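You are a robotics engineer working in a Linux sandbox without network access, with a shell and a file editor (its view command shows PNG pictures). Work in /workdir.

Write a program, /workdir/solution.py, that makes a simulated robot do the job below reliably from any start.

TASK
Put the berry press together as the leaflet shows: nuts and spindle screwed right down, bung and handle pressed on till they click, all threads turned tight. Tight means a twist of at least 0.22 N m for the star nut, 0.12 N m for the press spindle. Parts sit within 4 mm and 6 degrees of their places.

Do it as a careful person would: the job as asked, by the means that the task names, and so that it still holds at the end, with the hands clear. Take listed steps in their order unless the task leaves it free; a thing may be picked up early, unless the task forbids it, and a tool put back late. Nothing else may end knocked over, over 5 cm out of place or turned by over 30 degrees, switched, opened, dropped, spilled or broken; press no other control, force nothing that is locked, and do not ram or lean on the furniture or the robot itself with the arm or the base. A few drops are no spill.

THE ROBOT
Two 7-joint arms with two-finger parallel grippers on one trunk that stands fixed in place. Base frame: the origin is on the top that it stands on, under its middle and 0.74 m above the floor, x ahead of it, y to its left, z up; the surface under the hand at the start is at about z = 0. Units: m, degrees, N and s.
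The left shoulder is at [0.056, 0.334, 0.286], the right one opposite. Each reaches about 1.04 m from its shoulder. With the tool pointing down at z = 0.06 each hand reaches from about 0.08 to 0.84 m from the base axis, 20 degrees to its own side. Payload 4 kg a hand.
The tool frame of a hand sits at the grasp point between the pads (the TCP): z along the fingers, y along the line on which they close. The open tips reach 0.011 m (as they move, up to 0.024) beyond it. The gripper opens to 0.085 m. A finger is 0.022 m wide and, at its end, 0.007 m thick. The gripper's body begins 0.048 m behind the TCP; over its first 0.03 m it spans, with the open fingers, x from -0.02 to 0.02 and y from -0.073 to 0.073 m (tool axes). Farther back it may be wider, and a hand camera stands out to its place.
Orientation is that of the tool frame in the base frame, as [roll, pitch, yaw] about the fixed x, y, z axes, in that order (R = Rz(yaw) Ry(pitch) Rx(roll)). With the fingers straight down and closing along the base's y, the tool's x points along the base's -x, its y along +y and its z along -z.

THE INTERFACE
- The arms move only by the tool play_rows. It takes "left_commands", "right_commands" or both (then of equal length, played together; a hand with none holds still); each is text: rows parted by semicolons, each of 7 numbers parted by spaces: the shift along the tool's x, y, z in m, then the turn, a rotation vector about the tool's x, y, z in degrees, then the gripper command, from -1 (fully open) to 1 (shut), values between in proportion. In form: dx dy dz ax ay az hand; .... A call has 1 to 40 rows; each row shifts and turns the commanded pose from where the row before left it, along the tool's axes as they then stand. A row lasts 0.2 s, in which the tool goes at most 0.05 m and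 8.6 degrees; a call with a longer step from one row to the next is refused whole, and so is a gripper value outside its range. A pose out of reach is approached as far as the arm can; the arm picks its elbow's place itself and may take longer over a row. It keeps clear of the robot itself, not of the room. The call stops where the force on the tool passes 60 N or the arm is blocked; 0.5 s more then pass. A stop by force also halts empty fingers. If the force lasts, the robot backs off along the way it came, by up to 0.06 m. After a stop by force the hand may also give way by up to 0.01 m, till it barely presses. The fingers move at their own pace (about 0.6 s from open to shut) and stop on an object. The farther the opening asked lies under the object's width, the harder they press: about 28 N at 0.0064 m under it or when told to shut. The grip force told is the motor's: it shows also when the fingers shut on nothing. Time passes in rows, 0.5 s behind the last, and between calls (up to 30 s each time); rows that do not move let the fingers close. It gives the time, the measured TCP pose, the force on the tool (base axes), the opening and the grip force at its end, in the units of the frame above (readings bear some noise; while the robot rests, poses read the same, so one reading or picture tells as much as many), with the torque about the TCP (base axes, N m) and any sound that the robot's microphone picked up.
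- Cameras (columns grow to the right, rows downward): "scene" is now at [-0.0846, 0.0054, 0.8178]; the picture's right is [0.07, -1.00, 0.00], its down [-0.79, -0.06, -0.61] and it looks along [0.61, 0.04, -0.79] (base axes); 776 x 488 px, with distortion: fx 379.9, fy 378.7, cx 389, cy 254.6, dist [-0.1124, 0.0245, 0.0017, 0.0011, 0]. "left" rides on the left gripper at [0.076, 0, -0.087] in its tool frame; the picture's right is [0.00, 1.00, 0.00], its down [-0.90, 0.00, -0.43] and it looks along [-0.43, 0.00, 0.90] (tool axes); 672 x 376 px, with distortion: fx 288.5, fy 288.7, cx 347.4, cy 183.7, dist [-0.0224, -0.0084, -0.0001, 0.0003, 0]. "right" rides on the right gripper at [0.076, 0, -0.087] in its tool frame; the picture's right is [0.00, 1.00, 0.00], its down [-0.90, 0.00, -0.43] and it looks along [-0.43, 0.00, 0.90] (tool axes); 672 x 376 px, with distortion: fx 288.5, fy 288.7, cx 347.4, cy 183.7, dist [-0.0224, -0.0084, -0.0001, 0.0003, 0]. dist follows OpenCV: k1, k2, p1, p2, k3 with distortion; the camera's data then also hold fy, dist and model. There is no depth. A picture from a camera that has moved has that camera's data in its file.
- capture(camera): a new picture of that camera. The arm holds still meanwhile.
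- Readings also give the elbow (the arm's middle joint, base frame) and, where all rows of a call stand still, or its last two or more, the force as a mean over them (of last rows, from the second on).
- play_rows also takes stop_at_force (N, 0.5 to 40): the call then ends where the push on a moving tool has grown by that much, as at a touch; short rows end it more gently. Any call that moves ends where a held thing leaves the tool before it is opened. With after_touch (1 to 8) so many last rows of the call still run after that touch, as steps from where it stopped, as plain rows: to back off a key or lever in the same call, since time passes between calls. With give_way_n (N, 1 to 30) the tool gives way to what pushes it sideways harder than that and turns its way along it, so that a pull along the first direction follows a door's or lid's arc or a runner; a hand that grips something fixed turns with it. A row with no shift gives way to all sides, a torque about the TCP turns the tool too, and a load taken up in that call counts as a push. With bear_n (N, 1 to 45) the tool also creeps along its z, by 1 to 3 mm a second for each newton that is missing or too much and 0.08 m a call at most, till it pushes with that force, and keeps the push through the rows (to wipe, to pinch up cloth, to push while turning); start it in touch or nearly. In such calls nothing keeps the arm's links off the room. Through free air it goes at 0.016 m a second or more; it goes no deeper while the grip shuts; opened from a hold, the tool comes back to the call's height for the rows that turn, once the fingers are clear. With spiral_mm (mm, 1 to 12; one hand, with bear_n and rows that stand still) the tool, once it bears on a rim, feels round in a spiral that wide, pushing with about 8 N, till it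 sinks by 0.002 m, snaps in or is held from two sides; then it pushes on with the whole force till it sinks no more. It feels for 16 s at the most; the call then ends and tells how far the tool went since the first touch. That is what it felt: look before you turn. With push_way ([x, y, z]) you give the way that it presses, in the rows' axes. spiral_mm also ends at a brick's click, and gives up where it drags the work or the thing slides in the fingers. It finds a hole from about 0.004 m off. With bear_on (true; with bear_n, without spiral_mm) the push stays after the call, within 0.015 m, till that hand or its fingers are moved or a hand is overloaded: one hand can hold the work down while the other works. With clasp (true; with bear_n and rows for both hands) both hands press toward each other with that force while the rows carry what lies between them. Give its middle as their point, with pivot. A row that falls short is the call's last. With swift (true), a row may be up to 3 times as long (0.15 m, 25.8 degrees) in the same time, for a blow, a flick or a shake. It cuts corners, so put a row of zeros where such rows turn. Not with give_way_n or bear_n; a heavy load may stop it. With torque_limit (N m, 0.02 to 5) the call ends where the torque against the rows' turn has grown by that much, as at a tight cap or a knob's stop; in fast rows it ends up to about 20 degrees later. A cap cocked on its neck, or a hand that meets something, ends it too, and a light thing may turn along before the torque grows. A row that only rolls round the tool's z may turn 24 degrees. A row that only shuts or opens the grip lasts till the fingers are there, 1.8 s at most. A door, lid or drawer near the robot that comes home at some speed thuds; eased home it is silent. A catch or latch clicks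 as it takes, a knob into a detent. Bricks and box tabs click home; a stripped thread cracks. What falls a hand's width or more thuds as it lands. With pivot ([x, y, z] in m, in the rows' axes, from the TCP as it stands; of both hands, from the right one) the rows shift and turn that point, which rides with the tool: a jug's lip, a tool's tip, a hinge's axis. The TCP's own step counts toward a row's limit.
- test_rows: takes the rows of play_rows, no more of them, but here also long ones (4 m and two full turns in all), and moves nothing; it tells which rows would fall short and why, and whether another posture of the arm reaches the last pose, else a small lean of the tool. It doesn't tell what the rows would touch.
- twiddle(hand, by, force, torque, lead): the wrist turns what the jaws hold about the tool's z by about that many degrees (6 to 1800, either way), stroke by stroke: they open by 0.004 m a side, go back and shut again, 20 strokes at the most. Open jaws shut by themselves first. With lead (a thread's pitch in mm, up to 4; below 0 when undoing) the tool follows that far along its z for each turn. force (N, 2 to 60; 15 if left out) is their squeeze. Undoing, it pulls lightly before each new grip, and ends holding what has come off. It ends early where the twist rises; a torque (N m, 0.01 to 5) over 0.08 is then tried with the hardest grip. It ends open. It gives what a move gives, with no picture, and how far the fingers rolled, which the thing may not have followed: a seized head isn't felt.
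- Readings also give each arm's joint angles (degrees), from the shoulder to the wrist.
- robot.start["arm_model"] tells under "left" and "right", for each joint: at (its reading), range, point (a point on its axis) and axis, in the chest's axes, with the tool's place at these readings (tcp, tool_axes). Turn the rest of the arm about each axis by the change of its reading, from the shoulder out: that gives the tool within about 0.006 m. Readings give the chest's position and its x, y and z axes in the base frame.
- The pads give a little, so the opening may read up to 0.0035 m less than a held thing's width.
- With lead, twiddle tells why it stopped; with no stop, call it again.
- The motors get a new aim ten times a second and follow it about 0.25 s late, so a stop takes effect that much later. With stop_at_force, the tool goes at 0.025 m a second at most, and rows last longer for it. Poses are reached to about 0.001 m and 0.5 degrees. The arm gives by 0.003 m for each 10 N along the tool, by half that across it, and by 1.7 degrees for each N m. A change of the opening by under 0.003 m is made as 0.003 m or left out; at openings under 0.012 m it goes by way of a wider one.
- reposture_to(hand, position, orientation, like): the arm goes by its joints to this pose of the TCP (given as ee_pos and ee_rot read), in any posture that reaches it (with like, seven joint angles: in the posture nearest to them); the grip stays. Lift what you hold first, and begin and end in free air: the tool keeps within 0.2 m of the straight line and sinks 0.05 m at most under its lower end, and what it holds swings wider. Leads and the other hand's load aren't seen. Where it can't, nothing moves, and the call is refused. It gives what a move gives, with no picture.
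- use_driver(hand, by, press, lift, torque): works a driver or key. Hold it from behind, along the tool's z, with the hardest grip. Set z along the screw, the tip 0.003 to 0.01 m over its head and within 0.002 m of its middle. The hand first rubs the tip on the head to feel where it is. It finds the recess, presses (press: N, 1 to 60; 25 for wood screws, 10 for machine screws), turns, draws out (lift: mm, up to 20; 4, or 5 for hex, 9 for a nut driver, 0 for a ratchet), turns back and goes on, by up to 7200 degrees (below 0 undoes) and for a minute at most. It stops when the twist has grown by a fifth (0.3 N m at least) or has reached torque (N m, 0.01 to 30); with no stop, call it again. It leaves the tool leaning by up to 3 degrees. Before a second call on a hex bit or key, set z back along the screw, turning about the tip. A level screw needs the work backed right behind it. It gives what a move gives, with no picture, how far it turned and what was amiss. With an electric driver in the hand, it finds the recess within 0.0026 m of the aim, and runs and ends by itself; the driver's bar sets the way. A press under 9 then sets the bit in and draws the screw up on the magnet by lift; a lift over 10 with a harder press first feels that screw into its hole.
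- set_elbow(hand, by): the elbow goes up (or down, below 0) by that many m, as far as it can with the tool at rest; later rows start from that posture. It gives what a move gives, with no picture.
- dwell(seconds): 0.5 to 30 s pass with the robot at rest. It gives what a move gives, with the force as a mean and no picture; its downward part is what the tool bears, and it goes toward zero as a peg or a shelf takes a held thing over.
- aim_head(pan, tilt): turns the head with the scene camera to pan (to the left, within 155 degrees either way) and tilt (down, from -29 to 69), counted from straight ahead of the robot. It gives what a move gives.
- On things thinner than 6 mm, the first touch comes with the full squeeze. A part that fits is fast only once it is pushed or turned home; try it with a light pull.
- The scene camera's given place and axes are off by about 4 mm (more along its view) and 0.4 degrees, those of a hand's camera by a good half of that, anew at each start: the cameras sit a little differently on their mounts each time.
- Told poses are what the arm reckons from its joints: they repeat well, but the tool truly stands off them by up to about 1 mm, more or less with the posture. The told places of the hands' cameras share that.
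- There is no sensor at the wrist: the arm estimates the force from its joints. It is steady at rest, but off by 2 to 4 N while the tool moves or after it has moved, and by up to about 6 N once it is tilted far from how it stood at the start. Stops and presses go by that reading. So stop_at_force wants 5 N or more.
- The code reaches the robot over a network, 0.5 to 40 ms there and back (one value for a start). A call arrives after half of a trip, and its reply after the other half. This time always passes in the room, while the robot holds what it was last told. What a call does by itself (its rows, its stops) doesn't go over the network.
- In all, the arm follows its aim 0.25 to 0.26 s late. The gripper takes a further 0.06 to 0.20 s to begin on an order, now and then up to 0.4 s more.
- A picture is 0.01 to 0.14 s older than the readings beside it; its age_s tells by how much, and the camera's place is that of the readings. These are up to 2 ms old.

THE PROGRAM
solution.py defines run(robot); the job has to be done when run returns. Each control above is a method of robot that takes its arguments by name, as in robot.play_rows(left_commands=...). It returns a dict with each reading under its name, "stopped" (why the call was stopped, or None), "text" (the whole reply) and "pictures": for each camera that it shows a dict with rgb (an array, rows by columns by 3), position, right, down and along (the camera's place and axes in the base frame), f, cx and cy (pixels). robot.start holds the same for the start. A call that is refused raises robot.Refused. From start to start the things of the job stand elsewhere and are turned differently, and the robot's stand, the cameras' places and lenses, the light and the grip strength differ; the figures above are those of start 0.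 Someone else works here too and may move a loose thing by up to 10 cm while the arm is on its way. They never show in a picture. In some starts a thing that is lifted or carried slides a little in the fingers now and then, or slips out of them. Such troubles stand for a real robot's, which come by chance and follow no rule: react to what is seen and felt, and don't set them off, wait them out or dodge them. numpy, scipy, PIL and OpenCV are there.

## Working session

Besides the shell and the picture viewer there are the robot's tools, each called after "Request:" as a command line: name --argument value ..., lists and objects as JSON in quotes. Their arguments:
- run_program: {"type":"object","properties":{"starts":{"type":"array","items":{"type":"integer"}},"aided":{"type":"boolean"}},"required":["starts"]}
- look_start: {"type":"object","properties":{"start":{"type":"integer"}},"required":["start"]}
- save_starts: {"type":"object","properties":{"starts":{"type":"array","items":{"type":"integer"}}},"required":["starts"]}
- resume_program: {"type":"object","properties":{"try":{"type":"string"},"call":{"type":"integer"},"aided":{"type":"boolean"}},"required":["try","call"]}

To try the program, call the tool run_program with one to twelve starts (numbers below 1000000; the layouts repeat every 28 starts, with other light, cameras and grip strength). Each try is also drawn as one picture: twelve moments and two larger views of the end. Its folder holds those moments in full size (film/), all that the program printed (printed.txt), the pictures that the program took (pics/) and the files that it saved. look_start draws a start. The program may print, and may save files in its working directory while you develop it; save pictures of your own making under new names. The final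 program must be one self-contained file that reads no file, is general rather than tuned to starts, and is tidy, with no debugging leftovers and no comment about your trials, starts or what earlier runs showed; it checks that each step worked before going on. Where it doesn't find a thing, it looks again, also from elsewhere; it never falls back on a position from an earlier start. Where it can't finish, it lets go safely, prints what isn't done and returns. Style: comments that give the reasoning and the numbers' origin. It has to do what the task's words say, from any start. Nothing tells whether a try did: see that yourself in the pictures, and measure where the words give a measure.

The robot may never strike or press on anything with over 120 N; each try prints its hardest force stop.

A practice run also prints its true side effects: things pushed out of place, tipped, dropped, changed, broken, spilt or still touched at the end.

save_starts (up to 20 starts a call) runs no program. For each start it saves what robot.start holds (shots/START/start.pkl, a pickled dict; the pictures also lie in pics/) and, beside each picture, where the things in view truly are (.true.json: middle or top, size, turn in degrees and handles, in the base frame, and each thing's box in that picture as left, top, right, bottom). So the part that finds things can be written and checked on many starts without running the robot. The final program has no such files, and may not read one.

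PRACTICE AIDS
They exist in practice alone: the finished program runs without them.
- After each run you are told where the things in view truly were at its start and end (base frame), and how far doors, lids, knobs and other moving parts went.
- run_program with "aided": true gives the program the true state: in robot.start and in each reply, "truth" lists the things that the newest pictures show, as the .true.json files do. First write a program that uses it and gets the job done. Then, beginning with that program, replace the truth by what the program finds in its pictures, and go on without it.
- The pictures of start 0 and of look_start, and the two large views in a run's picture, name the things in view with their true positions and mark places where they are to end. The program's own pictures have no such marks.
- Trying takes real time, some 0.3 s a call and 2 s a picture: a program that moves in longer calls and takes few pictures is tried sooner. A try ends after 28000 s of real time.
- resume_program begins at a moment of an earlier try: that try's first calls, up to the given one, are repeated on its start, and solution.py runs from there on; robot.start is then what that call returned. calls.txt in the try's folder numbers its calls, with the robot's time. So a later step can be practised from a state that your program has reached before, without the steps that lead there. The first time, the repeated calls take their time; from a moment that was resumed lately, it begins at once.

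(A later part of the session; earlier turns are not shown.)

```bash
cd /workdir && cat src/s1* src/s2* src/s3*
```

```text
"""Puts the berry press together, in the order of its leaflet.

Every thing has a small solid model. The hand cameras place the models by their edges and colours;
grips, handovers and arm paths are then planned against those models. Each step is checked by feel
(depth, snap, twist) and by a picture, and is tried again if it has failed.
Lengths are metres and angles degrees, except in the models, which are written in millimetres.
"""
import collections
import contextlib
import copy
import functools
import itertools
import math

import cv2
import numpy as np
from scipy.sparse.csgraph import dijkstra
from scipy.spatial.transform import Rotation

MM = 0.001
X, Y, Z = EYE = np.eye(3)


# ---------------------------------------------------------------------------------------------------
# Geometry. A pose is a 4 x 4 matrix; most helpers also take stacks of them.

def norm(v):
    return np.linalg.norm(v, axis=-1)


def unit(v):
    v = np.asarray(v, float)
    return v / np.maximum(norm(v), 1e-12)[..., None]


def turn(axis, degrees):
    """Rotation matrices about one unit axis (Rodrigues' formula)."""
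    a, K = np.radians(degrees)[..., None, None], np.cross(EYE, axis)
    return EYE + np.sin(a) * K + (1 - np.cos(a)) * (K @ K)


def pose(R=EYE, p=(0, 0, 0)):
    R, p = np.asarray(R, float), np.asarray(p, float)
    T = np.zeros(np.broadcast_shapes(R.shape[:-2], p.shape[:-1]) + (4, 4))
    T[..., :3, :3], T[..., :3, 3], T[..., 3, 3] = R, p, 1
    return T


def inverse(T):
    back = np.swapaxes(T[..., :3, :3], -1, -2)
    return pose(back, -(back @ T[..., :3, 3:])[..., 0])


def apply(T, points):
    return points @ np.swapaxes(T[..., :3, :3], -1, -2) + T[..., None, :3, 3]


def shifted(T, by):
    return pose(p=by) @ T


def nudge(v):
    """The pose of a shift v[:3] and a rotation vector v[3:] in radians."""
    return pose(Rotation.from_rotvec(v[3:]).as_matrix(), v[:3])


def angle(a, b):
    return np.degrees(np.arccos(np.clip((unit(a) * unit(b)).sum(-1), -1, 1)))


def swing(a, b):
    """The smallest rotation that takes direction a to direction b."""
    axis = np.cross(a, b)
    return turn(unit(axis if norm(axis) > 1e-9 else np.cross(a, (0.6, 0.8, 0))), angle(a, b))


def between(A, B, shares):
    """Poses on the straight line from A to B."""
    way = Rotation.from_matrix(A[:3, :3].T @ B[:3, :3]).as_rotvec()
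    return pose(A[:3, :3] @ Rotation.from_rotvec(np.outer(shares, way)).as_matrix(),
                A[:3, 3] + np.outer(shares, B[:3, 3] - A[:3, 3]))


def ring(count):
    a = np.linspace(0, 2 * np.pi, count, endpoint=False)
    return np.c_[np.cos(a), np.sin(a), np.zeros(count)]


def box(x0, x1, y0, y1):
    return [(x0, y0), (x1, y0), (x1, y1), (x0, y1)]


def bounds(points):
    columns = points.reshape(-1, 3).T.copy()
    return columns.min(1), columns.max(1)


class Solid:
    """A cone frustum (radius r, or r to r1) or a prism (outline), from z0 to z1, in mm.

    It may have a round bore; `at` and `axes` place it in its thing. `rims` and `sides` say which of
    its edges show in a picture, and `colour` names its paint (None: bare steel, which mirrors).
    """

    def __init__(self, z0, z1, r=None, r1=None, outline=None, bore=0, at=(0, 0, 0), axes=EYE,
                 rims=(0, 1), sides=True, colour=None):
        self.z, self.bore, self.T = np.array([z0, z1]) * MM, bore * MM, pose(axes, np.array(at) * MM)
        self.rims, self.sides, self.colour, self.round = rims, sides, colour, outline is None
        if self.round:
            self.r = np.array([r, r1 or r]) * MM
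        else:
            self.corners = np.c_[outline, np.zeros(len(outline))] * MM
            self.normals = unit(np.cross(np.roll(self.corners, -1, 0) - self.corners, Z))
            self.normals *= np.sign((self.corners[0] - self.corners.mean(0)) @ self.normals[0])
            self.offsets = (self.normals @ self.corners.T).max(1)  # for distances, hollows are filled in

    def moved(self, T):
        solid = copy.copy(self)
        solid.T = T @ self.T
        return solid

    def distance(self, points):
        """Signed distance of points from the surface, below 0 inside."""
        p = (points - self.T[:3, 3]) @ self.T[:3, :3]
        z, radius = p[..., 2], np.hypot(p[..., 0], p[..., 1])
        if self.round:
            side = radius - np.interp(z, self.z, self.r)
        else:
            side = np.max([p @ normal - offset for normal, offset in zip(self.normals, self.offsets)], 0)
        if self.bore:
            side = np.maximum(side, self.bore - radius)
        end = np.maximum(self.z[0] - z, z - self.z[1])
        return np.where((side > 0) & (end > 0), np.hypot(side, end), np.maximum(side, end))

    @staticmethod
    def line(a, b, step):
        count = max(1, round(norm(b - a) / step))
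        return a + np.outer((np.arange(count) + 0.5) / count, b - a), np.tile(unit(b - a), (count, 1))

    @staticmethod
    def circle(r, z, step):
        spokes = ring(max(12, round(2 * np.pi * r / step)))
        return spokes * r + z * Z, np.cross(Z, spokes)

    def rim(self, z, step):
        if self.round:
            return [self.circle(np.interp(z, self.z, self.r), z, step)]
        corners = self.corners + z * Z
        return [self.line(a, b, step) for a, b in zip(corners, np.roll(corners, -1, 0))]

    def edges(self, eye, step):
        """Points on the rims and on the contour as seen from `eye`, and the edges' directions there."""
        found = [(np.zeros((0, 3)), np.zeros((0, 3)))]
        for z in self.z[list(self.rims)]:
            found += self.rim(z, step) + ([self.circle(self.bore, z, step)] if self.bore else [])
        eye = (eye - self.T[:3, 3]) @ self.T[:3, :3] * (1, 1, 0)
        if self.sides and self.round and norm(eye) > 1.2 * self.r[0]:
            grazing = math.degrees(math.acos(self.r[0] / norm(eye)))
            for spoke in turn(Z, (-grazing, grazing)) @ unit(eye):
                found.append(self.line(*(np.outer(self.r, spoke) + np.outer(self.z, Z)), step))
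        elif self.sides and not self.round:
            facing = self.normals @ eye > self.offsets
            for corner in self.corners[facing != np.roll(facing, 1)]:
                found.append(self.line(*(corner + np.outer(self.z, Z)), step))
        points, directions = map(np.concatenate, zip(*found))
        return apply(self.T, points), directions @ self.T[:3, :3].T

    def surface(self, step):
        """Points about `step` apart all over the outside, and in a bore that a finger can enter."""
        layers = []
        for z in np.linspace(*self.z, math.ceil(np.ptp(self.z) / step) + 1):
            layers += [points for points, _ in self.rim(z, step)] + ([] if self.round else [self.corners + z * Z])
            layers += [self.circle(self.bore, z, step)[0]] if self.bore > 0.02 else []
        low, high = bounds(np.concatenate(layers))
        spans = (np.linspace(a, b, math.ceil((b - a) / step) + 1)[1:-1] for a, b in zip(low[:2], high[:2]))
        ends = apply(self.T, np.array(list(itertools.product(*spans, self.z))).reshape(-1, 3))
        return np.r_[apply(self.T, np.concatenate(layers)), ends[self.distance(ends) < 1e-6]]


class Shape:
    """A union of solids. `step` (mm) is the spacing of its edge points; if it is `dark`, the inner ones hardly show."""

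    def __init__(self, solids, step=2, dark=False):
        self.solids, self.step, self.dark = solids, step * MM, dark
        surfaces = [solid.surface(max(0.006, 2 * self.step)) for solid in solids]
        self.points, self.bounds = np.concatenate(surfaces), [bounds(points) for points in surfaces]
        self.low, self.high = bounds(self.points)
        self.middle, self.size = (self.low + self.high) / 2, norm(self.high - self.low)

    def distance(self, points, far=1.0):
        """Signed distance of points from the shape; those beyond `far` just get that value."""
        within = np.abs(points - self.middle) < self.high - self.middle + far
        near = within[..., 0] & within[..., 1] & within[..., 2]
        result = np.full(near.shape, far)
        if near.any():
            points = points[near]
            low, high = bounds(points)
            result[near] = np.min([result[near]] + [solid.distance(points) for solid, (a, b) in zip(self.solids, self.bounds)
                                                    if min(*(high - a), *(b - low)) > -far], 0)
        return result

    def hides(self, points, eye, margin=-0.2 * MM):
        """Whether the shape, grown by `margin`, stands between points and the eye. Rays are probed for 0.4 m."""
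        reach = np.r_[0, np.geomspace(1, 40, 20), 47:400:7] * MM
        reach = np.minimum(reach, norm(eye - points)[:, None] - 0.03)  # the camera's own housing doesn't count
        rays = points[:, None] + unit(eye - points)[:, None] * reach[..., None]
        return (self.distance(rays, 2 * abs(margin)) < margin).any(1)

    def edges(self, eye):
        """The edge points that show from `eye`, and the edges' directions there."""
        points, directions = map(np.concatenate, zip(*[s.edges(eye, self.step) for s in self.solids]))
        shown = ~self.hides(points, eye)
        if self.dark:  # only every third point is kept of those that have the thing itself behind them
            shown &= ~self.hides(points, 2 * points - eye) | (np.arange(len(points)) % 3 == 0)
        return points[shown], directions[shown]


# ---------------------------------------------------------------------------------------------------
# The things. Each is drawn as it sits in the finished press, with its origin in the middle of its
# underside. The sizes are measured from close pictures.

ACROSS = np.c_[Y, Z, X]  # axes of a solid that is drawn in the y-z plane and runs along x
ROUND = turn(Z, np.arange(0, 360, 10))
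HALF_TURN = turn(Z, (0, 180))


class Kind:
    """What is known of a sort of thing beforehand.

    spins: the turns about its z that leave it unchanged; reversible: it may also be turned end over end.
    rests: the tilts about its x at which it can lie. grain: the spacing, in mm, of the places tried in a search.
    clear: the support (see there) that it gets in good pictures; mirroring and rounded edges lower it.
    holds: where it can be pinched (see Hold). feels: its solids as the fingers feel them, if unlike its looks.
    """

    def __init__(self, solids, spins=EYE[None], reversible=False, rests=(0,), grain=3, step=2, colour=None,
                 clear=0.5, holds=(), feels=None, dark=False):
        self.shape, self.spins, self.rests, self.grain = Shape(solids, step, dark), spins, rests, grain * MM
        self.colour, self.clear, self.holds = colour, clear, holds
        if feels:
            self.shape.points = Shape(feels, step).points
        self.symmetries = pose(spins)
        if reversible:
            self.symmetries = np.r_[self.symmetries, self.symmetries @ pose(turn(X, 180), Z * self.shape.high[2])]
        painted = np.concatenate([s.surface(self.shape.size / 25) for s in solids if s.colour == colour])
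        self.painted = painted[np.linspace(0, len(painted) - 1, 41).astype(int)].clip(min=(-1, -1, 0))

    def lying(self, R):
        """The poses with rotations R that have the middle over the origin and the lowest point at z = 0."""
        shift = -(R @ self.shape.middle)
        shift[..., 2] = -(R[..., 2, :] @ self.shape.points.clip(min=(-1, -1, 0)).T).min(-1)
        return pose(R, shift)

    def attitudes(self):
        """Every rest at every heading, so close that the ends move by two grains; those that look alike once."""
        headings = turn(Z, np.linspace(0, 360, 4 * math.ceil(np.pi * self.shape.size / self.grain / 8), endpoint=False))
        kept = np.zeros((0, 3, 3))
        for R in (headings @ turn(X, self.rests)[:, None]).reshape(-1, 3, 3):
            if len(self.spins) == len(ROUND):
                alike = angle((R @ self.symmetries[:, :3, 2:3])[:, None, :, 0], kept[:, :, 2]) < 1
            else:
                alike = np.einsum("sij,kij->sk", R @ self.symmetries[:, :3, :3], kept) > 2.9997
            if not alike.any():
                kept = np.r_[kept, R[None]]
        return self.lying(kept)


# A line from a to b (mm) that the pads can pinch, the way they close, the width there, and a cost if it is shaky.
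Hold = collections.namedtuple("Hold", "a b way width cost", defaults=[0])


def upright(z0, z1, width, y=0, cost=0):
    """A hold along the z axis, or beside it."""
    return Hold((0, y, z0), (0, y, z1), Y, width, cost)


ROD = 0.085  # the rods stand this far to either side of the tub's middle
OUTLET = np.array([0, -0.077, 0])
TABLE = Kind([Solid(-500, 0, outline=box(-2000, 2000, -2000, 2000))], step=500)
# A board is drawn on into the table, so that a thing sunk in it is plainly inside.
BOARD = Kind([Solid(-20, 9, outline=box(-150, 150, -145, 145), rims=(1,), sides=False, colour="green")], HALF_TURN,
             grain=12, step=10, colour="green")
BASE = Kind([Solid(0, 17, outline=[(107, 71), (-107, 71), (-107, -50), (-30, -94), (30, -94), (107, -50)], colour="red"),
             Solid(18, 42, 65.2, bore=61.4), Solid(18, 22, 62, rims=(), sides=False),
             Solid(18, 41.6, 13, bore=5.9, at=OUTLET / MM),
             Solid(88, 110, 5, at=(0, 0, 26), axes=turn(X, 90), rims=(1,)),  # the spout
             *(Solid(18, 177, 4.8, at=(side * ROD / MM, 0, 0)) for side in (1, -1))], grain=8, step=4, colour="red")
LEAFLET = Kind([Solid(-210, 210, outline=[(-93, 5), (-89, 3), (61, 263), (57, 265)], axes=ACROSS, colour="grey"),
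                Solid(0, 4, outline=box(-210, 210, -96, 96), rims=(1,), colour="grey"),
                Solid(-130, 130, outline=[(-85, 5), (60, 5), (46, 225), (44, 225)], axes=ACROSS, rims=(), sides=False)],
               grain=14, step=12, colour="grey")
TALL_HOLDER = Kind([Solid(0, 30, 15, bore=6.5, colour="wood")], ROUND, colour="wood", clear=0.6)
LOW_HOLDER = Kind([Solid(0, 13, 13, bore=6.5, colour="wood")], ROUND, colour="wood", clear=0.6)
PEG = Kind([Solid(0, 32, 5)], ROUND)  # a sleeve stands on one

BUNG = Kind([Solid(0, 14, 5.2, 6, colour="yellow"), Solid(14, 17, 9.2, colour="yellow"), Solid(17, 36, 7.9, colour="yellow")],
            ROUND, rests=(94, 0, 180), grain=2.5, step=1.5, colour="yellow", clear=0.32,
            holds=[upright(18, 36, 16), upright(0, 13, 12, cost=20), Hold((-5, 0, 18), (5, 0, 18), Z, 36)])
PLATE = Kind([Solid(0, 6, 58.3, colour="grey"), Solid(6, 10, 42, 39.6, colour="grey"), Solid(10, 30, 11, colour="grey")],
             ROUND, rests=(0, 153), grain=5, step=3, colour="grey", clear=0.7,
             holds=[upright(11, 30, 22), Hold((44, 0, 3), (58, 0, 3), Z, 6)])
BASKET = Kind([Solid(0, 85, 50.8, bore=43.2, colour="wood"), Solid(10, 22, 52, bore=50), Solid(63, 75, 52, bore=50)],
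              ROUND, reversible=True, rests=(0, 90), grain=4, step=3, colour="wood", clear=0.43,
              holds=[upright(56, 85, 10.4, y=47)])
RAM = Kind([Solid(0, 10, 41.5, colour="wood"), Solid(10, 91, 12, colour="wood")], ROUND, rests=(0, 110), grain=4, step=3,
           colour="wood", clear=0.65, holds=[upright(30, 91, 24)])
SLEEVE = Kind([Solid(0, 132, 9.5, bore=5.4)], ROUND, reversible=True, rests=(90, 0), clear=0.55, holds=[upright(50, 132, 19)])
YOKE = Kind([Solid(0, 15.5, outline=box(-102, 102, -15, 15), colour="red"), Solid(16, 22, 13, bore=6.1),
             *(Solid(0, 15.6, 5.5, at=(side * ROD / MM, 0, 0), sides=False) for side in (1, -1))],  # the holes' rims
            HALF_TURN, rests=(0, 90, 180), grain=5, step=3, colour="red", clear=0.68,
            holds=[Hold((-45, 0, 8), (45, 0, 8), Y, 30), Hold((20, 0, 8), (60, 0, 8), Z, 16)])
# The jaws stop at 32 mm on a nut's six lobes and at 37 mm between them, as they would on a plain hexagon.
STAR = ring(36)[:, :2] * (17.25 - 1.25 * np.cos(np.radians(60 * np.arange(36))))[:, None]
NUT = Kind([Solid(0, 8, 10, bore=4.3, colour="grey"), Solid(8, 22, outline=STAR, bore=4.1, colour="grey")],
           turn(Z, np.arange(0, 360, 60)), rests=(0, 52, 90, 180), step=1.5, colour="grey", clear=0.47, dark=True,
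           feels=[Solid(0, 8, 10), Solid(8, 22, outline=18.4 * ring(6)[:, :2])],
           holds=[upright(8, 22, 32), Hold((-8, 0, 11), (8, 0, 11), Z, 22), Hold((0, 0, 8), (0, 0, 22), X, 37, 25)])
SPINDLE = Kind([Solid(0, 60, 5.5, colour="grey"), Solid(60, 76, 14.4, colour="grey"), Solid(76, 92, 4.6, colour="grey")],
               ROUND, rests=(82, 0), step=1.5, colour="grey", clear=0.32, holds=[upright(60, 76, 29), upright(8, 58, 12)])
HANDLE = Kind([Solid(0, 14, 11.7, bore=5.2, rims=(0,), colour="grey"), Solid(14, 24, 11.7, rims=(1,), colour="grey"),
               *(Solid(a, b, r, at=(0, 0, 14), axes=ACROSS, rims=rims, colour="grey")
                 for a, b, r, rims in ((-38, 38, 4.8, ()), (-52, -38, 7.7, (0, 1)), (38, 52, 7.7, (0, 1))))],
              HALF_TURN, rests=(0, 180, 90, 45, 135), grain=4, step=1.5, colour="grey", clear=0.43, dark=True,
              holds=[*(Hold((0, 0, 8), (0, 0, 24), way, 24) for way in turn(Z, (0, -25, 25)) @ Y),
                     Hold((0, 0, 0), (0, 0, 8), X, 24),
                     *(Hold((38, 0, 14), (52, 0, 14), way, 16) for way in turn(X, range(0, 180, 10)) @ Y)])


# ---------------------------------------------------------------------------------------------------
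# The robot's own shape and kinematics.

OPEN = 0.085
SPARE = 0.011  # the fingers open this much wider than a part
DOWN = np.diag([-1.0, 1.0, -1.0])  # fingers straight down, camera looking along the base's x
# The hand camera's nominal mount, as the task gives it: 25.5 degrees off the fingers' direction.
MOUNT = pose(turn(Y, -25.47) @ turn(Z, 90), (0.0757, 0, -0.0867))


def tip(gap):
    """How far the finger tips reach past the TCP: they swing on 57 mm links, 11 mm open to 24 mm shut."""
    return math.sqrt(0.057 ** 2 - (gap / 2 - 0.0055) ** 2) - 0.033


@functools.lru_cache(None)
def gripper(gap_mm):
    """The hand at an opening, in the tool frame: (the two fingers, all that is behind them)."""
    half, end = gap_mm / 2, tip(gap_mm * MM) / MM
    knuckle = np.interp(gap_mm, (0, 85), (62, 69)), np.interp(gap_mm, (0, 85), (-64, -87))
    pad = [(half, end), (half + 7, end), (half + 7, end - 37.5), (half, end - 37.5)]
    finger = box(half + 7, half + 14, end - 45, end - 6)
    links = [(half + 3, end - 39), (half + 15, end - 35), (half + 32, end - 47), knuckle, (38, -93), (5, -80)]
    fingers = [Solid(-11, 11, outline=np.multiply(o, (s, 1)), axes=ACROSS) for o in (pad, finger) for s in (1, -1)]
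    body = [Solid(-19.5, 19.5, outline=np.multiply(links, (s, 1)), axes=ACROSS) for s in (1, -1)]
    body += [Solid(-70, -48, outline=box(-20, 20, -20, 20)), Solid(-140, -70, 40), Solid(-260, -140, 47),
             Solid(-105, -70, outline=box(40, 94, -16, 16)),  # the camera
             Solid(-115, -80, outline=box(-60, -35, -17, 17)), Solid(-170, -140, outline=box(30, 75, -47, 47))]
    return Shape(fingers, 2), Shape(body, 6)


def hand_at(gap):
    return gripper(round(min(max(gap, 0), OPEN) / MM))


class Arm:
    """Kinematics of one 7-joint arm, for stacks of postures."""

    RADIUS = 0.06  # of the links at their thickest, the joints

    def __init__(self, start, side):
        model, chest = start["arm_model"][side], np.array(start["chest position"])
        self.at, self.range = np.array(model["at"]), np.array(model["range"])
        self.pivots, self.axes = np.array(model["point"]) + chest, unit(model["axis"])
        self.tool = pose(Rotation.from_matrix(np.array(model["tool_axes"]).T).as_matrix(), model["tcp"] + chest)
        # With all joints at 0 the arm stands straight up: that gives its lengths and each joint's sense.
        places, tools, axes = (v[0] for v in self.forward(np.zeros((1, 7))))
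        self.shoulder = np.r_[places[0, :2], places[1, 2]]
        self.upper, self.fore, self.hand = np.diff(np.r_[places[1::2, 2], tools[2, 3]])
        self.sense = np.sign([axis @ way for axis, way in zip(axes, (Z, Y, Z, Y, Z, Y, Z))])
        self.upright, self.outward = tools[:3, :3], np.sign(self.shoulder[1])

    def forward(self, q):
        """The joints' places, the tool's pose and the joints' axes."""
        T, places, axes = np.tile(np.eye(4), (len(q), 1, 1)), [], []
        for pivot, axis, change in zip(self.pivots, self.axes, (q - self.at).T):
            places.append(T[:, :3, :3] @ pivot + T[:, :3, 3])
            axes.append(T[:, :3, :3] @ axis)
            R = turn(axis, change)
            T = T @ pose(R, pivot - R @ pivot)
        return np.stack(places, 1), T @ self.tool, np.stack(axes, 1)

    def ideal(self, T, swivel, flip):
        """Joint angles of an arm without sideways offsets. Swivel 0 is elbow up, above 0 it goes outward."""
        wrist = T[:, :3, 3] - self.hand * T[:, :3, 2] - self.shoulder
        span, way = norm(wrist), unit(wrist)
        bend = np.degrees(np.arccos(np.clip(
            (span ** 2 - self.upper ** 2 - self.fore ** 2) / (2 * self.upper * self.fore), -1, 1)))
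        along = np.minimum((self.upper ** 2 - self.fore ** 2 + span ** 2) / (2 * span), self.upper - 1e-6)
        up, a = unit(Z - way * way[:, 2:]), np.radians(swivel)[:, None]
        elbow = along[:, None] * way + np.sqrt(self.upper ** 2 - along ** 2)[:, None] * (
            np.cos(a) * up + np.sin(a) * np.cross(up, way) * self.outward)

        def bearing(v):
            return np.degrees(np.arctan2(v[:, 1], v[:, 0]))

        pan, lift = bearing(elbow), angle(elbow, Z)
        R = turn(Z, pan) @ turn(Y, lift)
        roll = bearing(np.einsum("nji,nj->ni", R, wrist - elbow))
        W = np.swapaxes(R @ turn(Z, roll) @ turn(Y, bend), 1, 2) @ T[:, :3, :3] @ self.upright.T
        return np.c_[pan, lift, roll, bend, bearing(W[:, :, 2] * flip[:, None]), angle(W[:, :, 2], Z) * flip,
                     bearing(W[:, 2] * (-1, 1, 1) * flip[:, None])] * self.sense

    def solve(self, T, swivel, flip):
        """Joint angles for poses. A second pass makes up for the real links' offsets of a few mm."""
        miss = T[:, :3, 3] - self.forward(self.ideal(T, swivel, flip))[1][:, :3, 3]
        return self.ideal(shifted(T, miss), swivel, flip)

    def strain(self, q):
        """A cost that grows near the joints' ends and the stretched elbow; infinite within 8 degrees of them."""
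        room = np.minimum(q - self.range[:, 0], self.range[:, 1] - q)
        return np.where(room.min(-1) < 8, np.inf, (np.maximum(0, 35 - room) ** 2).sum(-1) / 10)

    def postures(self, T):
        """For each pose a choice of postures, and a cost of each that favours a high elbow and a bent wrist."""
        swivel = np.array([-15, 5, 25, 45, 65])
        q = self.solve(np.repeat(T, 5, 0), np.tile(swivel, len(T)), np.ones(5 * len(T))).reshape(len(T), 5, 7)
        return q, self.strain(q) + 1.5 * np.abs(swivel - 10) + 4 * np.maximum(0, 25 - np.abs(q[..., 5]))

    def follow(self, q, T):
        """The postures at poses T if the arm goes there from posture q with its elbow kept as it is."""
        _, elbow, wrist = self.forward(q[None])[0][0, 1::2] - self.shoulder
        way = unit(wrist)
        up = unit(Z - way * way[2])
        swivel = math.degrees(math.atan2(elbow @ np.cross(up, way) * self.outward, elbow @ up))
        return self.solve(T, np.full(len(T), swivel), np.full(len(T), np.sign(q[5] * self.sense[5])))

    def spine(self, q):
        """Points along the upper arm (but for the shoulder, which stays where it is), the forearm and the wrist."""
        shoulder, elbow, wrist, flange = np.moveaxis(self.forward(q)[0][:, (1, 3, 5, 6), None], 1, 0)
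        share = np.linspace(0.125, 1, 8)[:, None]
        return np.concatenate([shoulder + share[2:] * (elbow - shoulder), elbow + share * (wrist - elbow),
                               wrist + share[2:6:2] * (flange - wrist)], 1)
```

```bash
cd /workdir && cat src/s4*
```

```text
# ---------------------------------------------------------------------------------------------------
# Seeing.

# Paints as (ln R/G, ln B/G), which doesn't change with the brightness. Glare turns red into pink.
PAINTS = {"green": [(0.0, -0.2)], "grey": [(0.11, -0.11)], "wood": [(0.24, -0.36), (0.38, -0.46), (0.5, -0.6)],
          "red": [(0.33, -0.1), (0.6, -0.13), (1.0, -0.2)], "yellow": [(0.33, -0.9), (0.37, -1.3)]}


def sample(image, uv):
    """The image's values at pixel places, interpolated; 0 outside."""
    places = uv.reshape(-1, 2).astype(np.float32)
    rows = np.resize(places, (len(places) // 1024 + 1, 1024, 2))  # remap takes no more than 32767 rows
    values = cv2.remap(image, rows, None, cv2.INTER_LINEAR)
    return values.reshape((-1,) + image.shape[2:])[:len(places)].reshape(uv.shape[:-1] + image.shape[2:])


class View:
    """One picture, freed of its lens distortion, and where it was taken."""

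    def __init__(self, picture, hand=None):
        # cx and cy count from the first pixel's corner, OpenCV from its middle.
        self.K = np.array([[picture["f"], 0, picture["cx"] - 0.5], [0, picture["fy"], picture["cy"] - 0.5], [0, 0, 1]])
        size = picture["rgb"].shape[1::-1]
        maps = cv2.initUndistortRectifyMap(self.K, np.array(picture["dist"], float), None, self.K, size, cv2.CV_32FC1)
        self.rgb = cv2.remap(picture["rgb"], *maps, cv2.INTER_CUBIC, borderMode=cv2.BORDER_REPLICATE)
        self.hand, self.own, self.cache = hand, [], {}
        self.free = np.zeros(size[::-1], np.uint8)  # the pixels that aren't taken up by the hand itself
        self.free[2:-2, 2:-2] = 1
        if hand is None:
            axes = Rotation.from_matrix(np.c_[picture["right"], picture["down"], picture["along"]])
            self.tool = pose(axes.as_matrix(), picture["position"])
            return
        self.tool = hand.T
        self.own = hand.shapes()
        for solid in (s for shape, _ in self.own for s in shape.solids):
            local = apply(inverse(hand.mount), solid.surface(0.02))
            if local[:, 2].min() > 0.01:
                cv2.fillConvexPoly(self.free, cv2.convexHull(self.pixels(local).astype(np.int32)), 0)
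        self.free = cv2.erode(self.free, np.ones((5, 5), np.uint8))

    @property
    def T(self):
        return self.tool @ self.hand.mount if self.hand else self.tool

    def pixels(self, local):
        """Where points given in the camera's frame show."""
        return local[..., :2] / np.maximum(local[..., 2:], 1e-3) * self.K.diagonal()[:2] + self.K[:2, 2]

    def project(self, points):
        return self.pixels(apply(inverse(self.T), points))

    def across(self, local, directions):
        """Unit vectors in the picture at right angles to edges given in the camera's frame."""
        return unit(self.pixels(local + 1e-4 * directions) - self.pixels(local))[..., ::-1] * (-1, 1)

    def cached(self, key, make):
        if key not in self.cache:
            self.cache[key] = make()
        return self.cache[key]

    @property
    def tone(self):
        """The picture with its shadows lifted a little, since the fingers and several parts are black."""
        return self.cached("tone", lambda: cv2.GaussianBlur(255 * (self.rgb / np.float32(255)) ** 0.7, (0, 0), 0.6))

    def grain(self, blur):
        """Per pixel (cos 2a, sin 2a, free) of the gradient's direction a, fading to 0 where there is no edge."""
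        def make():
            dx, dy = (cv2.Sobel(self.tone, cv2.CV_32F, *order) / 8 for order in ((1, 0), (0, 1)))
            xx, yy, xy = (cv2.GaussianBlur((a * b).sum(2), (0, 0), blur) for a, b in ((dx, dx), (dy, dy), (dx, dy)))
            total = xx + yy + 25 / math.sqrt(blur)  # the picture's noise gives about a fifth of this
            return np.dstack([(xx - yy) / total, 2 * xy / total, np.ones_like(xx)]) * self.free[..., None]
        return self.cached(("grain", blur), make)

    def paint(self, colour):
        """Per pixel, how likely it has that paint."""
        def make():
            logs = np.log(cv2.GaussianBlur(self.rgb.astype(np.float32), (0, 0), 0.8) + 2)
            u, v = logs[..., 0] - logs[..., 1], logs[..., 2] - logs[..., 1]
            odds = {name: sum(((u - a) ** 2 + (v - b) ** 2 + 0.004) ** -3 for a, b in shades)
                    for name, shades in PAINTS.items()}
            return odds[colour] / sum(odds.values()) * self.free
        return self.cached(colour, make)

    def nearest_edges(self, uv, across, reach):
        """For each place, how far along `across` the likeliest edge lies (px), and a weight for it."""
        offsets = np.arange(-2 * reach - 2, 2 * reach + 3) / 2
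        along = across[:, ::-1] * (-1, 1)
        strips = (uv[:, None, None] + across[:, None, None] * offsets[:, None, None]
                  + along[:, None, None] * np.array([-1.5, -0.5, 0.5, 1.5])[:, None])
        profile = sample(self.tone, strips).mean(2)
        slope = norm(profile[:, 2:] - profile[:, :-2])
        before, here, after = slope[:, :-2], slope[:, 1:-1], slope[:, 2:]
        merit = (here >= before) * (here > after) * here / (here + 15) * np.exp(-0.5 * (offsets[2:-2] / (0.6 * reach)) ** 2)
        best = np.arange(len(uv)), merit.argmax(1)
        before, here, after = before[best], here[best], after[best]
        vertex = np.clip(0.25 * (before - after) / np.minimum(before - 2 * here + after, -1e-6), -0.25, 0.25)
        return offsets[2:-2][best[1]] + vertex, (merit[best] > 0) * here ** 2 / (here ** 2 + 100)

    def edges(self, shape, T, others=()):
        """The edges of a shape at pose T that this picture shows, in the shape's frame."""
        points, directions = shape.edges(apply(inverse(T), self.T[:3, 3])[0])
        uv = self.project(apply(T, points))
        shown, own = ((uv > 6) & (uv < np.subtract(self.free.shape[::-1], 7))).all(1), self.own
        if norm(apply(T, shape.middle)[0] - self.tool[:3, 3]) > shape.size / 2 + 0.03:  # it lies beyond the fingers
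            shown, own = shown & (sample(self.free, uv) > 0), []
        for other, at in [*own, *others]:
            local = inverse(at)
            shown[shown] = ~other.hides(apply(local @ T, points[shown]), apply(local, self.T[:3, 3])[0], 1.0 * MM)
        return points[shown], directions[shown]


def align(sights, spread, start=np.zeros(6), reaches=(6, 4, 3, 2, 2)):
    """The small shift and turn (see nudge) that lays model edges on those of the pictures.

    A sight is (view, A, points, directions), where A takes the nudged points into the camera's frame.
    `spread` is the error expected beforehand in each of the six. Edges are sought ever closer (`reaches`, px).
    """
    v = np.array(start, float)
    for reach in reaches:
        rows, wanted, weights = [np.zeros((0, 6))], [[]], [[]]
        for view, A, points, directions in (s for s in sights if len(s[2])):
            moved = apply(nudge(v), points)
            local = apply(A, moved)
            uv, across = view.pixels(local), view.across(local, directions @ (A @ nudge(v))[:3, :3].T)
            offset, weight = view.nearest_edges(uv, across, reach)
            pull = across * view.K.diagonal()[:2] / local[:, 2:]
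            pull = np.c_[pull, -(pull * local[:, :2]).sum(1) / local[:, 2]] @ A[:3, :3]
            rows.append(np.c_[pull, np.cross(moved - v[:3], pull)])
            wanted.append(offset)
            weights.append(weight / max(4, len(weight) / 40))  # the points of an edge share their errors
        J, wanted, weights = map(np.concatenate, (rows, wanted, weights))
        change = np.zeros(6)
        for scale in (1.0, 0.4, 0.3, 0.3):  # Cauchy weights leave out stray edges
            w = weights / (1 + ((wanted - J @ change) / (scale * reach)) ** 2)
            change = np.linalg.solve(J.T * w @ J + np.diag(spread ** -2.0), J.T * w @ wanted - v / spread ** 2)
        v += change
    return v


def spread_of(shift_mm, turn_degrees):
    return np.r_[np.broadcast_to(shift_mm, 3) * MM, np.radians(np.broadcast_to(turn_degrees, 3))]


def refine(shape, T, views, spread, others=(), reaches=(6, 4, 3, 2, 2), frame=None):
    """The pose near T that fits the pictures best. `spread` counts in `frame`, else level about the shape's middle."""
    frame = pose(p=apply(T, shape.middle)[0]) if frame is None else frame
    inner, sights = inverse(frame) @ T, []
    for view in views:
        points, directions = view.edges(shape, T, others)
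        sights.append((view, inverse(view.T) @ frame, apply(inner, points), directions @ inner[:3, :3].T))
    return frame @ nudge(align(sights, spread, reaches=reaches)) @ inner


def agreement(grain, across):
    """1 where the picture has an edge that runs as the model's does, 0 on plain or cluttered ground."""
    return grain[..., 0] * (across[..., 0] ** 2 - across[..., 1] ** 2) + grain[..., 1] * 2 * across.prod(-1)


def balance(offsets, across):
    """Weights for edge points that favour rare directions, so that one long straight edge proves little."""
    outward = across * np.sign((offsets * across).sum(1))[:, None]
    crowd = np.exp(8 * (outward @ outward.T - 1)).sum(1) ** -0.7
    return crowd / crowd.mean()


def paint_factor(kind, T, views):
    """For poses T, 1 where most of the thing's body shows its paint, down to 0.2 where none does."""
    if not kind.colour:
        return np.ones(T.shape[:-2])
    places = [view.project(apply(T, kind.painted)) for view in views]
    painted = sum(sample(view.paint(kind.colour), uv).sum(-1) for view, uv in zip(views, places))
    seen = sum(sample(view.free, uv).sum(-1) for view, uv in zip(views, places))
    return np.minimum(1, 0.2 + 1.3 * (painted + 1) / (seen + 2))


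def support(thing, T, views, others=()):
    """How well the pictures bear out a thing at pose T: about 1 where it is, and under 0.5 elsewhere."""
    total, counts = 0.0, []
    for view in views:
        points, directions = view.edges(thing.shape, T, others)
        counts.append(len(points))
        if len(points):
            A = inverse(view.T) @ T
            local = apply(A, points)
            uv, across = view.pixels(local), view.across(local, directions @ A[:3, :3].T)
            offset, _ = view.nearest_edges(uv, across, 2)
            found = agreement(sample(view.grain(0.8), uv + across * offset[:, None]), across) / (1 + (offset / 1.2) ** 4)
            total += found @ balance(uv - uv.mean(0), across)
    count = max(sum(counts), 1.6 * max(counts) * (len(views) > 1)) + 20  # one picture out of several proves less
    return total / count * paint_factor(thing.kind, T, views) / thing.kind.clear


# Directions spread evenly over the sphere, about 13 degrees apart, for which outlines are kept.
_height = np.linspace(-0.996, 0.996, 240)
BEARINGS = np.einsum("nij,nj->ni", turn(Z, 137.508 * np.arange(240)), np.outer(np.sqrt(1 - _height ** 2), X) + np.outer(_height, Z))


@functools.lru_cache(None)
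def outline(kind, bearing):
    """48 of the edge points that show from one of the BEARINGS, with their directions."""
    shape, way = kind.shape, BEARINGS[bearing]
    edges = np.stack(shape.edges(shape.middle + way * max(0.35, 2 * shape.size)))
    share = balance(edges[0] - shape.middle, unit(np.cross(edges[1], way))).cumsum()
    return edges[:, np.searchsorted(share, (np.arange(48) + 0.5) / 48 * share[-1])]


def candidates(kind, views, spots, attitudes, count):
    """The poses, some mm or a turn apart, whose outline fits the pictures best with the thing on one of `spots`."""
    shape, found = kind.shape, []
    cells = np.floor(spots[:, :2] / max(0.06, 8 * kind.grain))
    for cell in np.unique(cells, axis=0):
        here = spots[(cells == cell).all(1)]
        total, seen = 0, 20.0 * len(views)  # so that what shows in few of the pictures counts for less
        for view in views:
            A = inverse(view.T) @ shifted(attitudes, here.mean(0))
            bearings = (inverse(A)[:, :3, 3] - shape.middle) @ BEARINGS.T
            points, directions = np.stack([outline(kind, b) for b in bearings.argmax(1)], 1)
            local = apply(A, points)
            across = view.across(local, directions @ np.swapaxes(A[:, :3, :3], 1, 2))
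            moves = (here - here.mean(0)) @ view.T[:3, :3]
            blur = round(0.45 * kind.grain * view.K[0, 0] / norm(local.mean((0, 1))))
            grain = sample(view.grain(min(max(blur, 1), 5)), view.pixels(local + moves[:, None, None]))
            total, seen = total + agreement(grain, across).sum(-1), seen + grain[..., 2].sum(-1)
        scores = total / seen
        i, j = np.unravel_index(np.argsort(-scores, axis=None)[:300], scores.shape)
        poses = shifted(attitudes[j], here[i])
        found += zip(scores[i, j] * paint_factor(kind, poses, views), poses)
    kept = []
    for score, T in sorted(found, key=lambda f: -f[0]):
        if len(kept) < count and all(apart(kind, T, other) > 3 * kind.grain for other in kept):
            kept.append(T)
    return kept


def apart(kind, A, B):
    """How far the thing's corners move between two poses, its symmetries aside."""
    corners = np.array(list(itertools.product(*zip(kind.shape.low, kind.shape.high))))
    return norm(apply(A @ kind.symmetries, corners) - apply(B, corners)).max(1).min()


def pad_edges():
    """The edges of the open pads that their own camera sees, in the tool frame (measured from its pictures)."""
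    lines = [((8.9, 43.7, 12), (8.9, 48.7, 12)), ((7.2, 42.7, 12), (-6.8, 42.7, 12)),
             ((-10.6, 42.7, 2), (-10.6, 42.7, -21)), ((11, 44.7, -25.3), (11, 48.7, -25.3)),
             ((11, 49.7, 2), (11, 49.7, -23))]
    found = [Solid.line(*(np.array(ends) * (1, side, 1) * MM), 1.2 * MM) for ends in lines for side in (1, -1)]
    return [np.concatenate(part) for part in zip(*found)]


def fit_mount(views, things=()):
    """Where a hand's camera truly sits: by the open pads in its pictures, and by things whose places are known."""
    mount, (points, directions) = views[0].hand.mount, pad_edges()
    A, start = inverse(MOUNT), np.zeros(6)
    if things:
        change = inverse(mount) @ MOUNT
        start = np.r_[change[:3, 3], Rotation.from_matrix(change[:3, :3]).as_rotvec()]
    points, directions = apply(A, points), directions @ A[:3, :3].T
    if not things:  # the camera may be some mm off, which is more than the edges lie apart
        shifts = np.mgrid[-5:5.1:0.5, -5:5.1:0.5, -4:4.1:2].reshape(3, -1).T * MM
        uv, across = views[0].pixels(points + shifts[:, None]), views[0].across(points, directions)
        slope = norm(sum(sample(view.tone, uv + across) - sample(view.tone, uv - across) for view in views)) / len(views)
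        start[:3] = shifts[(slope / (slope + 20)).sum(1).argmax()]
    sights = [(view, np.eye(4), points, directions) for view in views]
    for view, thing in itertools.product(views, things):
        points, directions = view.edges(thing.shape, thing.T)
        B = A @ inverse(view.tool) @ thing.T
        sights.append((view, np.eye(4), apply(B, points), directions @ B[:3, :3].T))
    return MOUNT @ inverse(nudge(align(sights, spread_of(2, 0.25), start, (3, 2, 2))))
```

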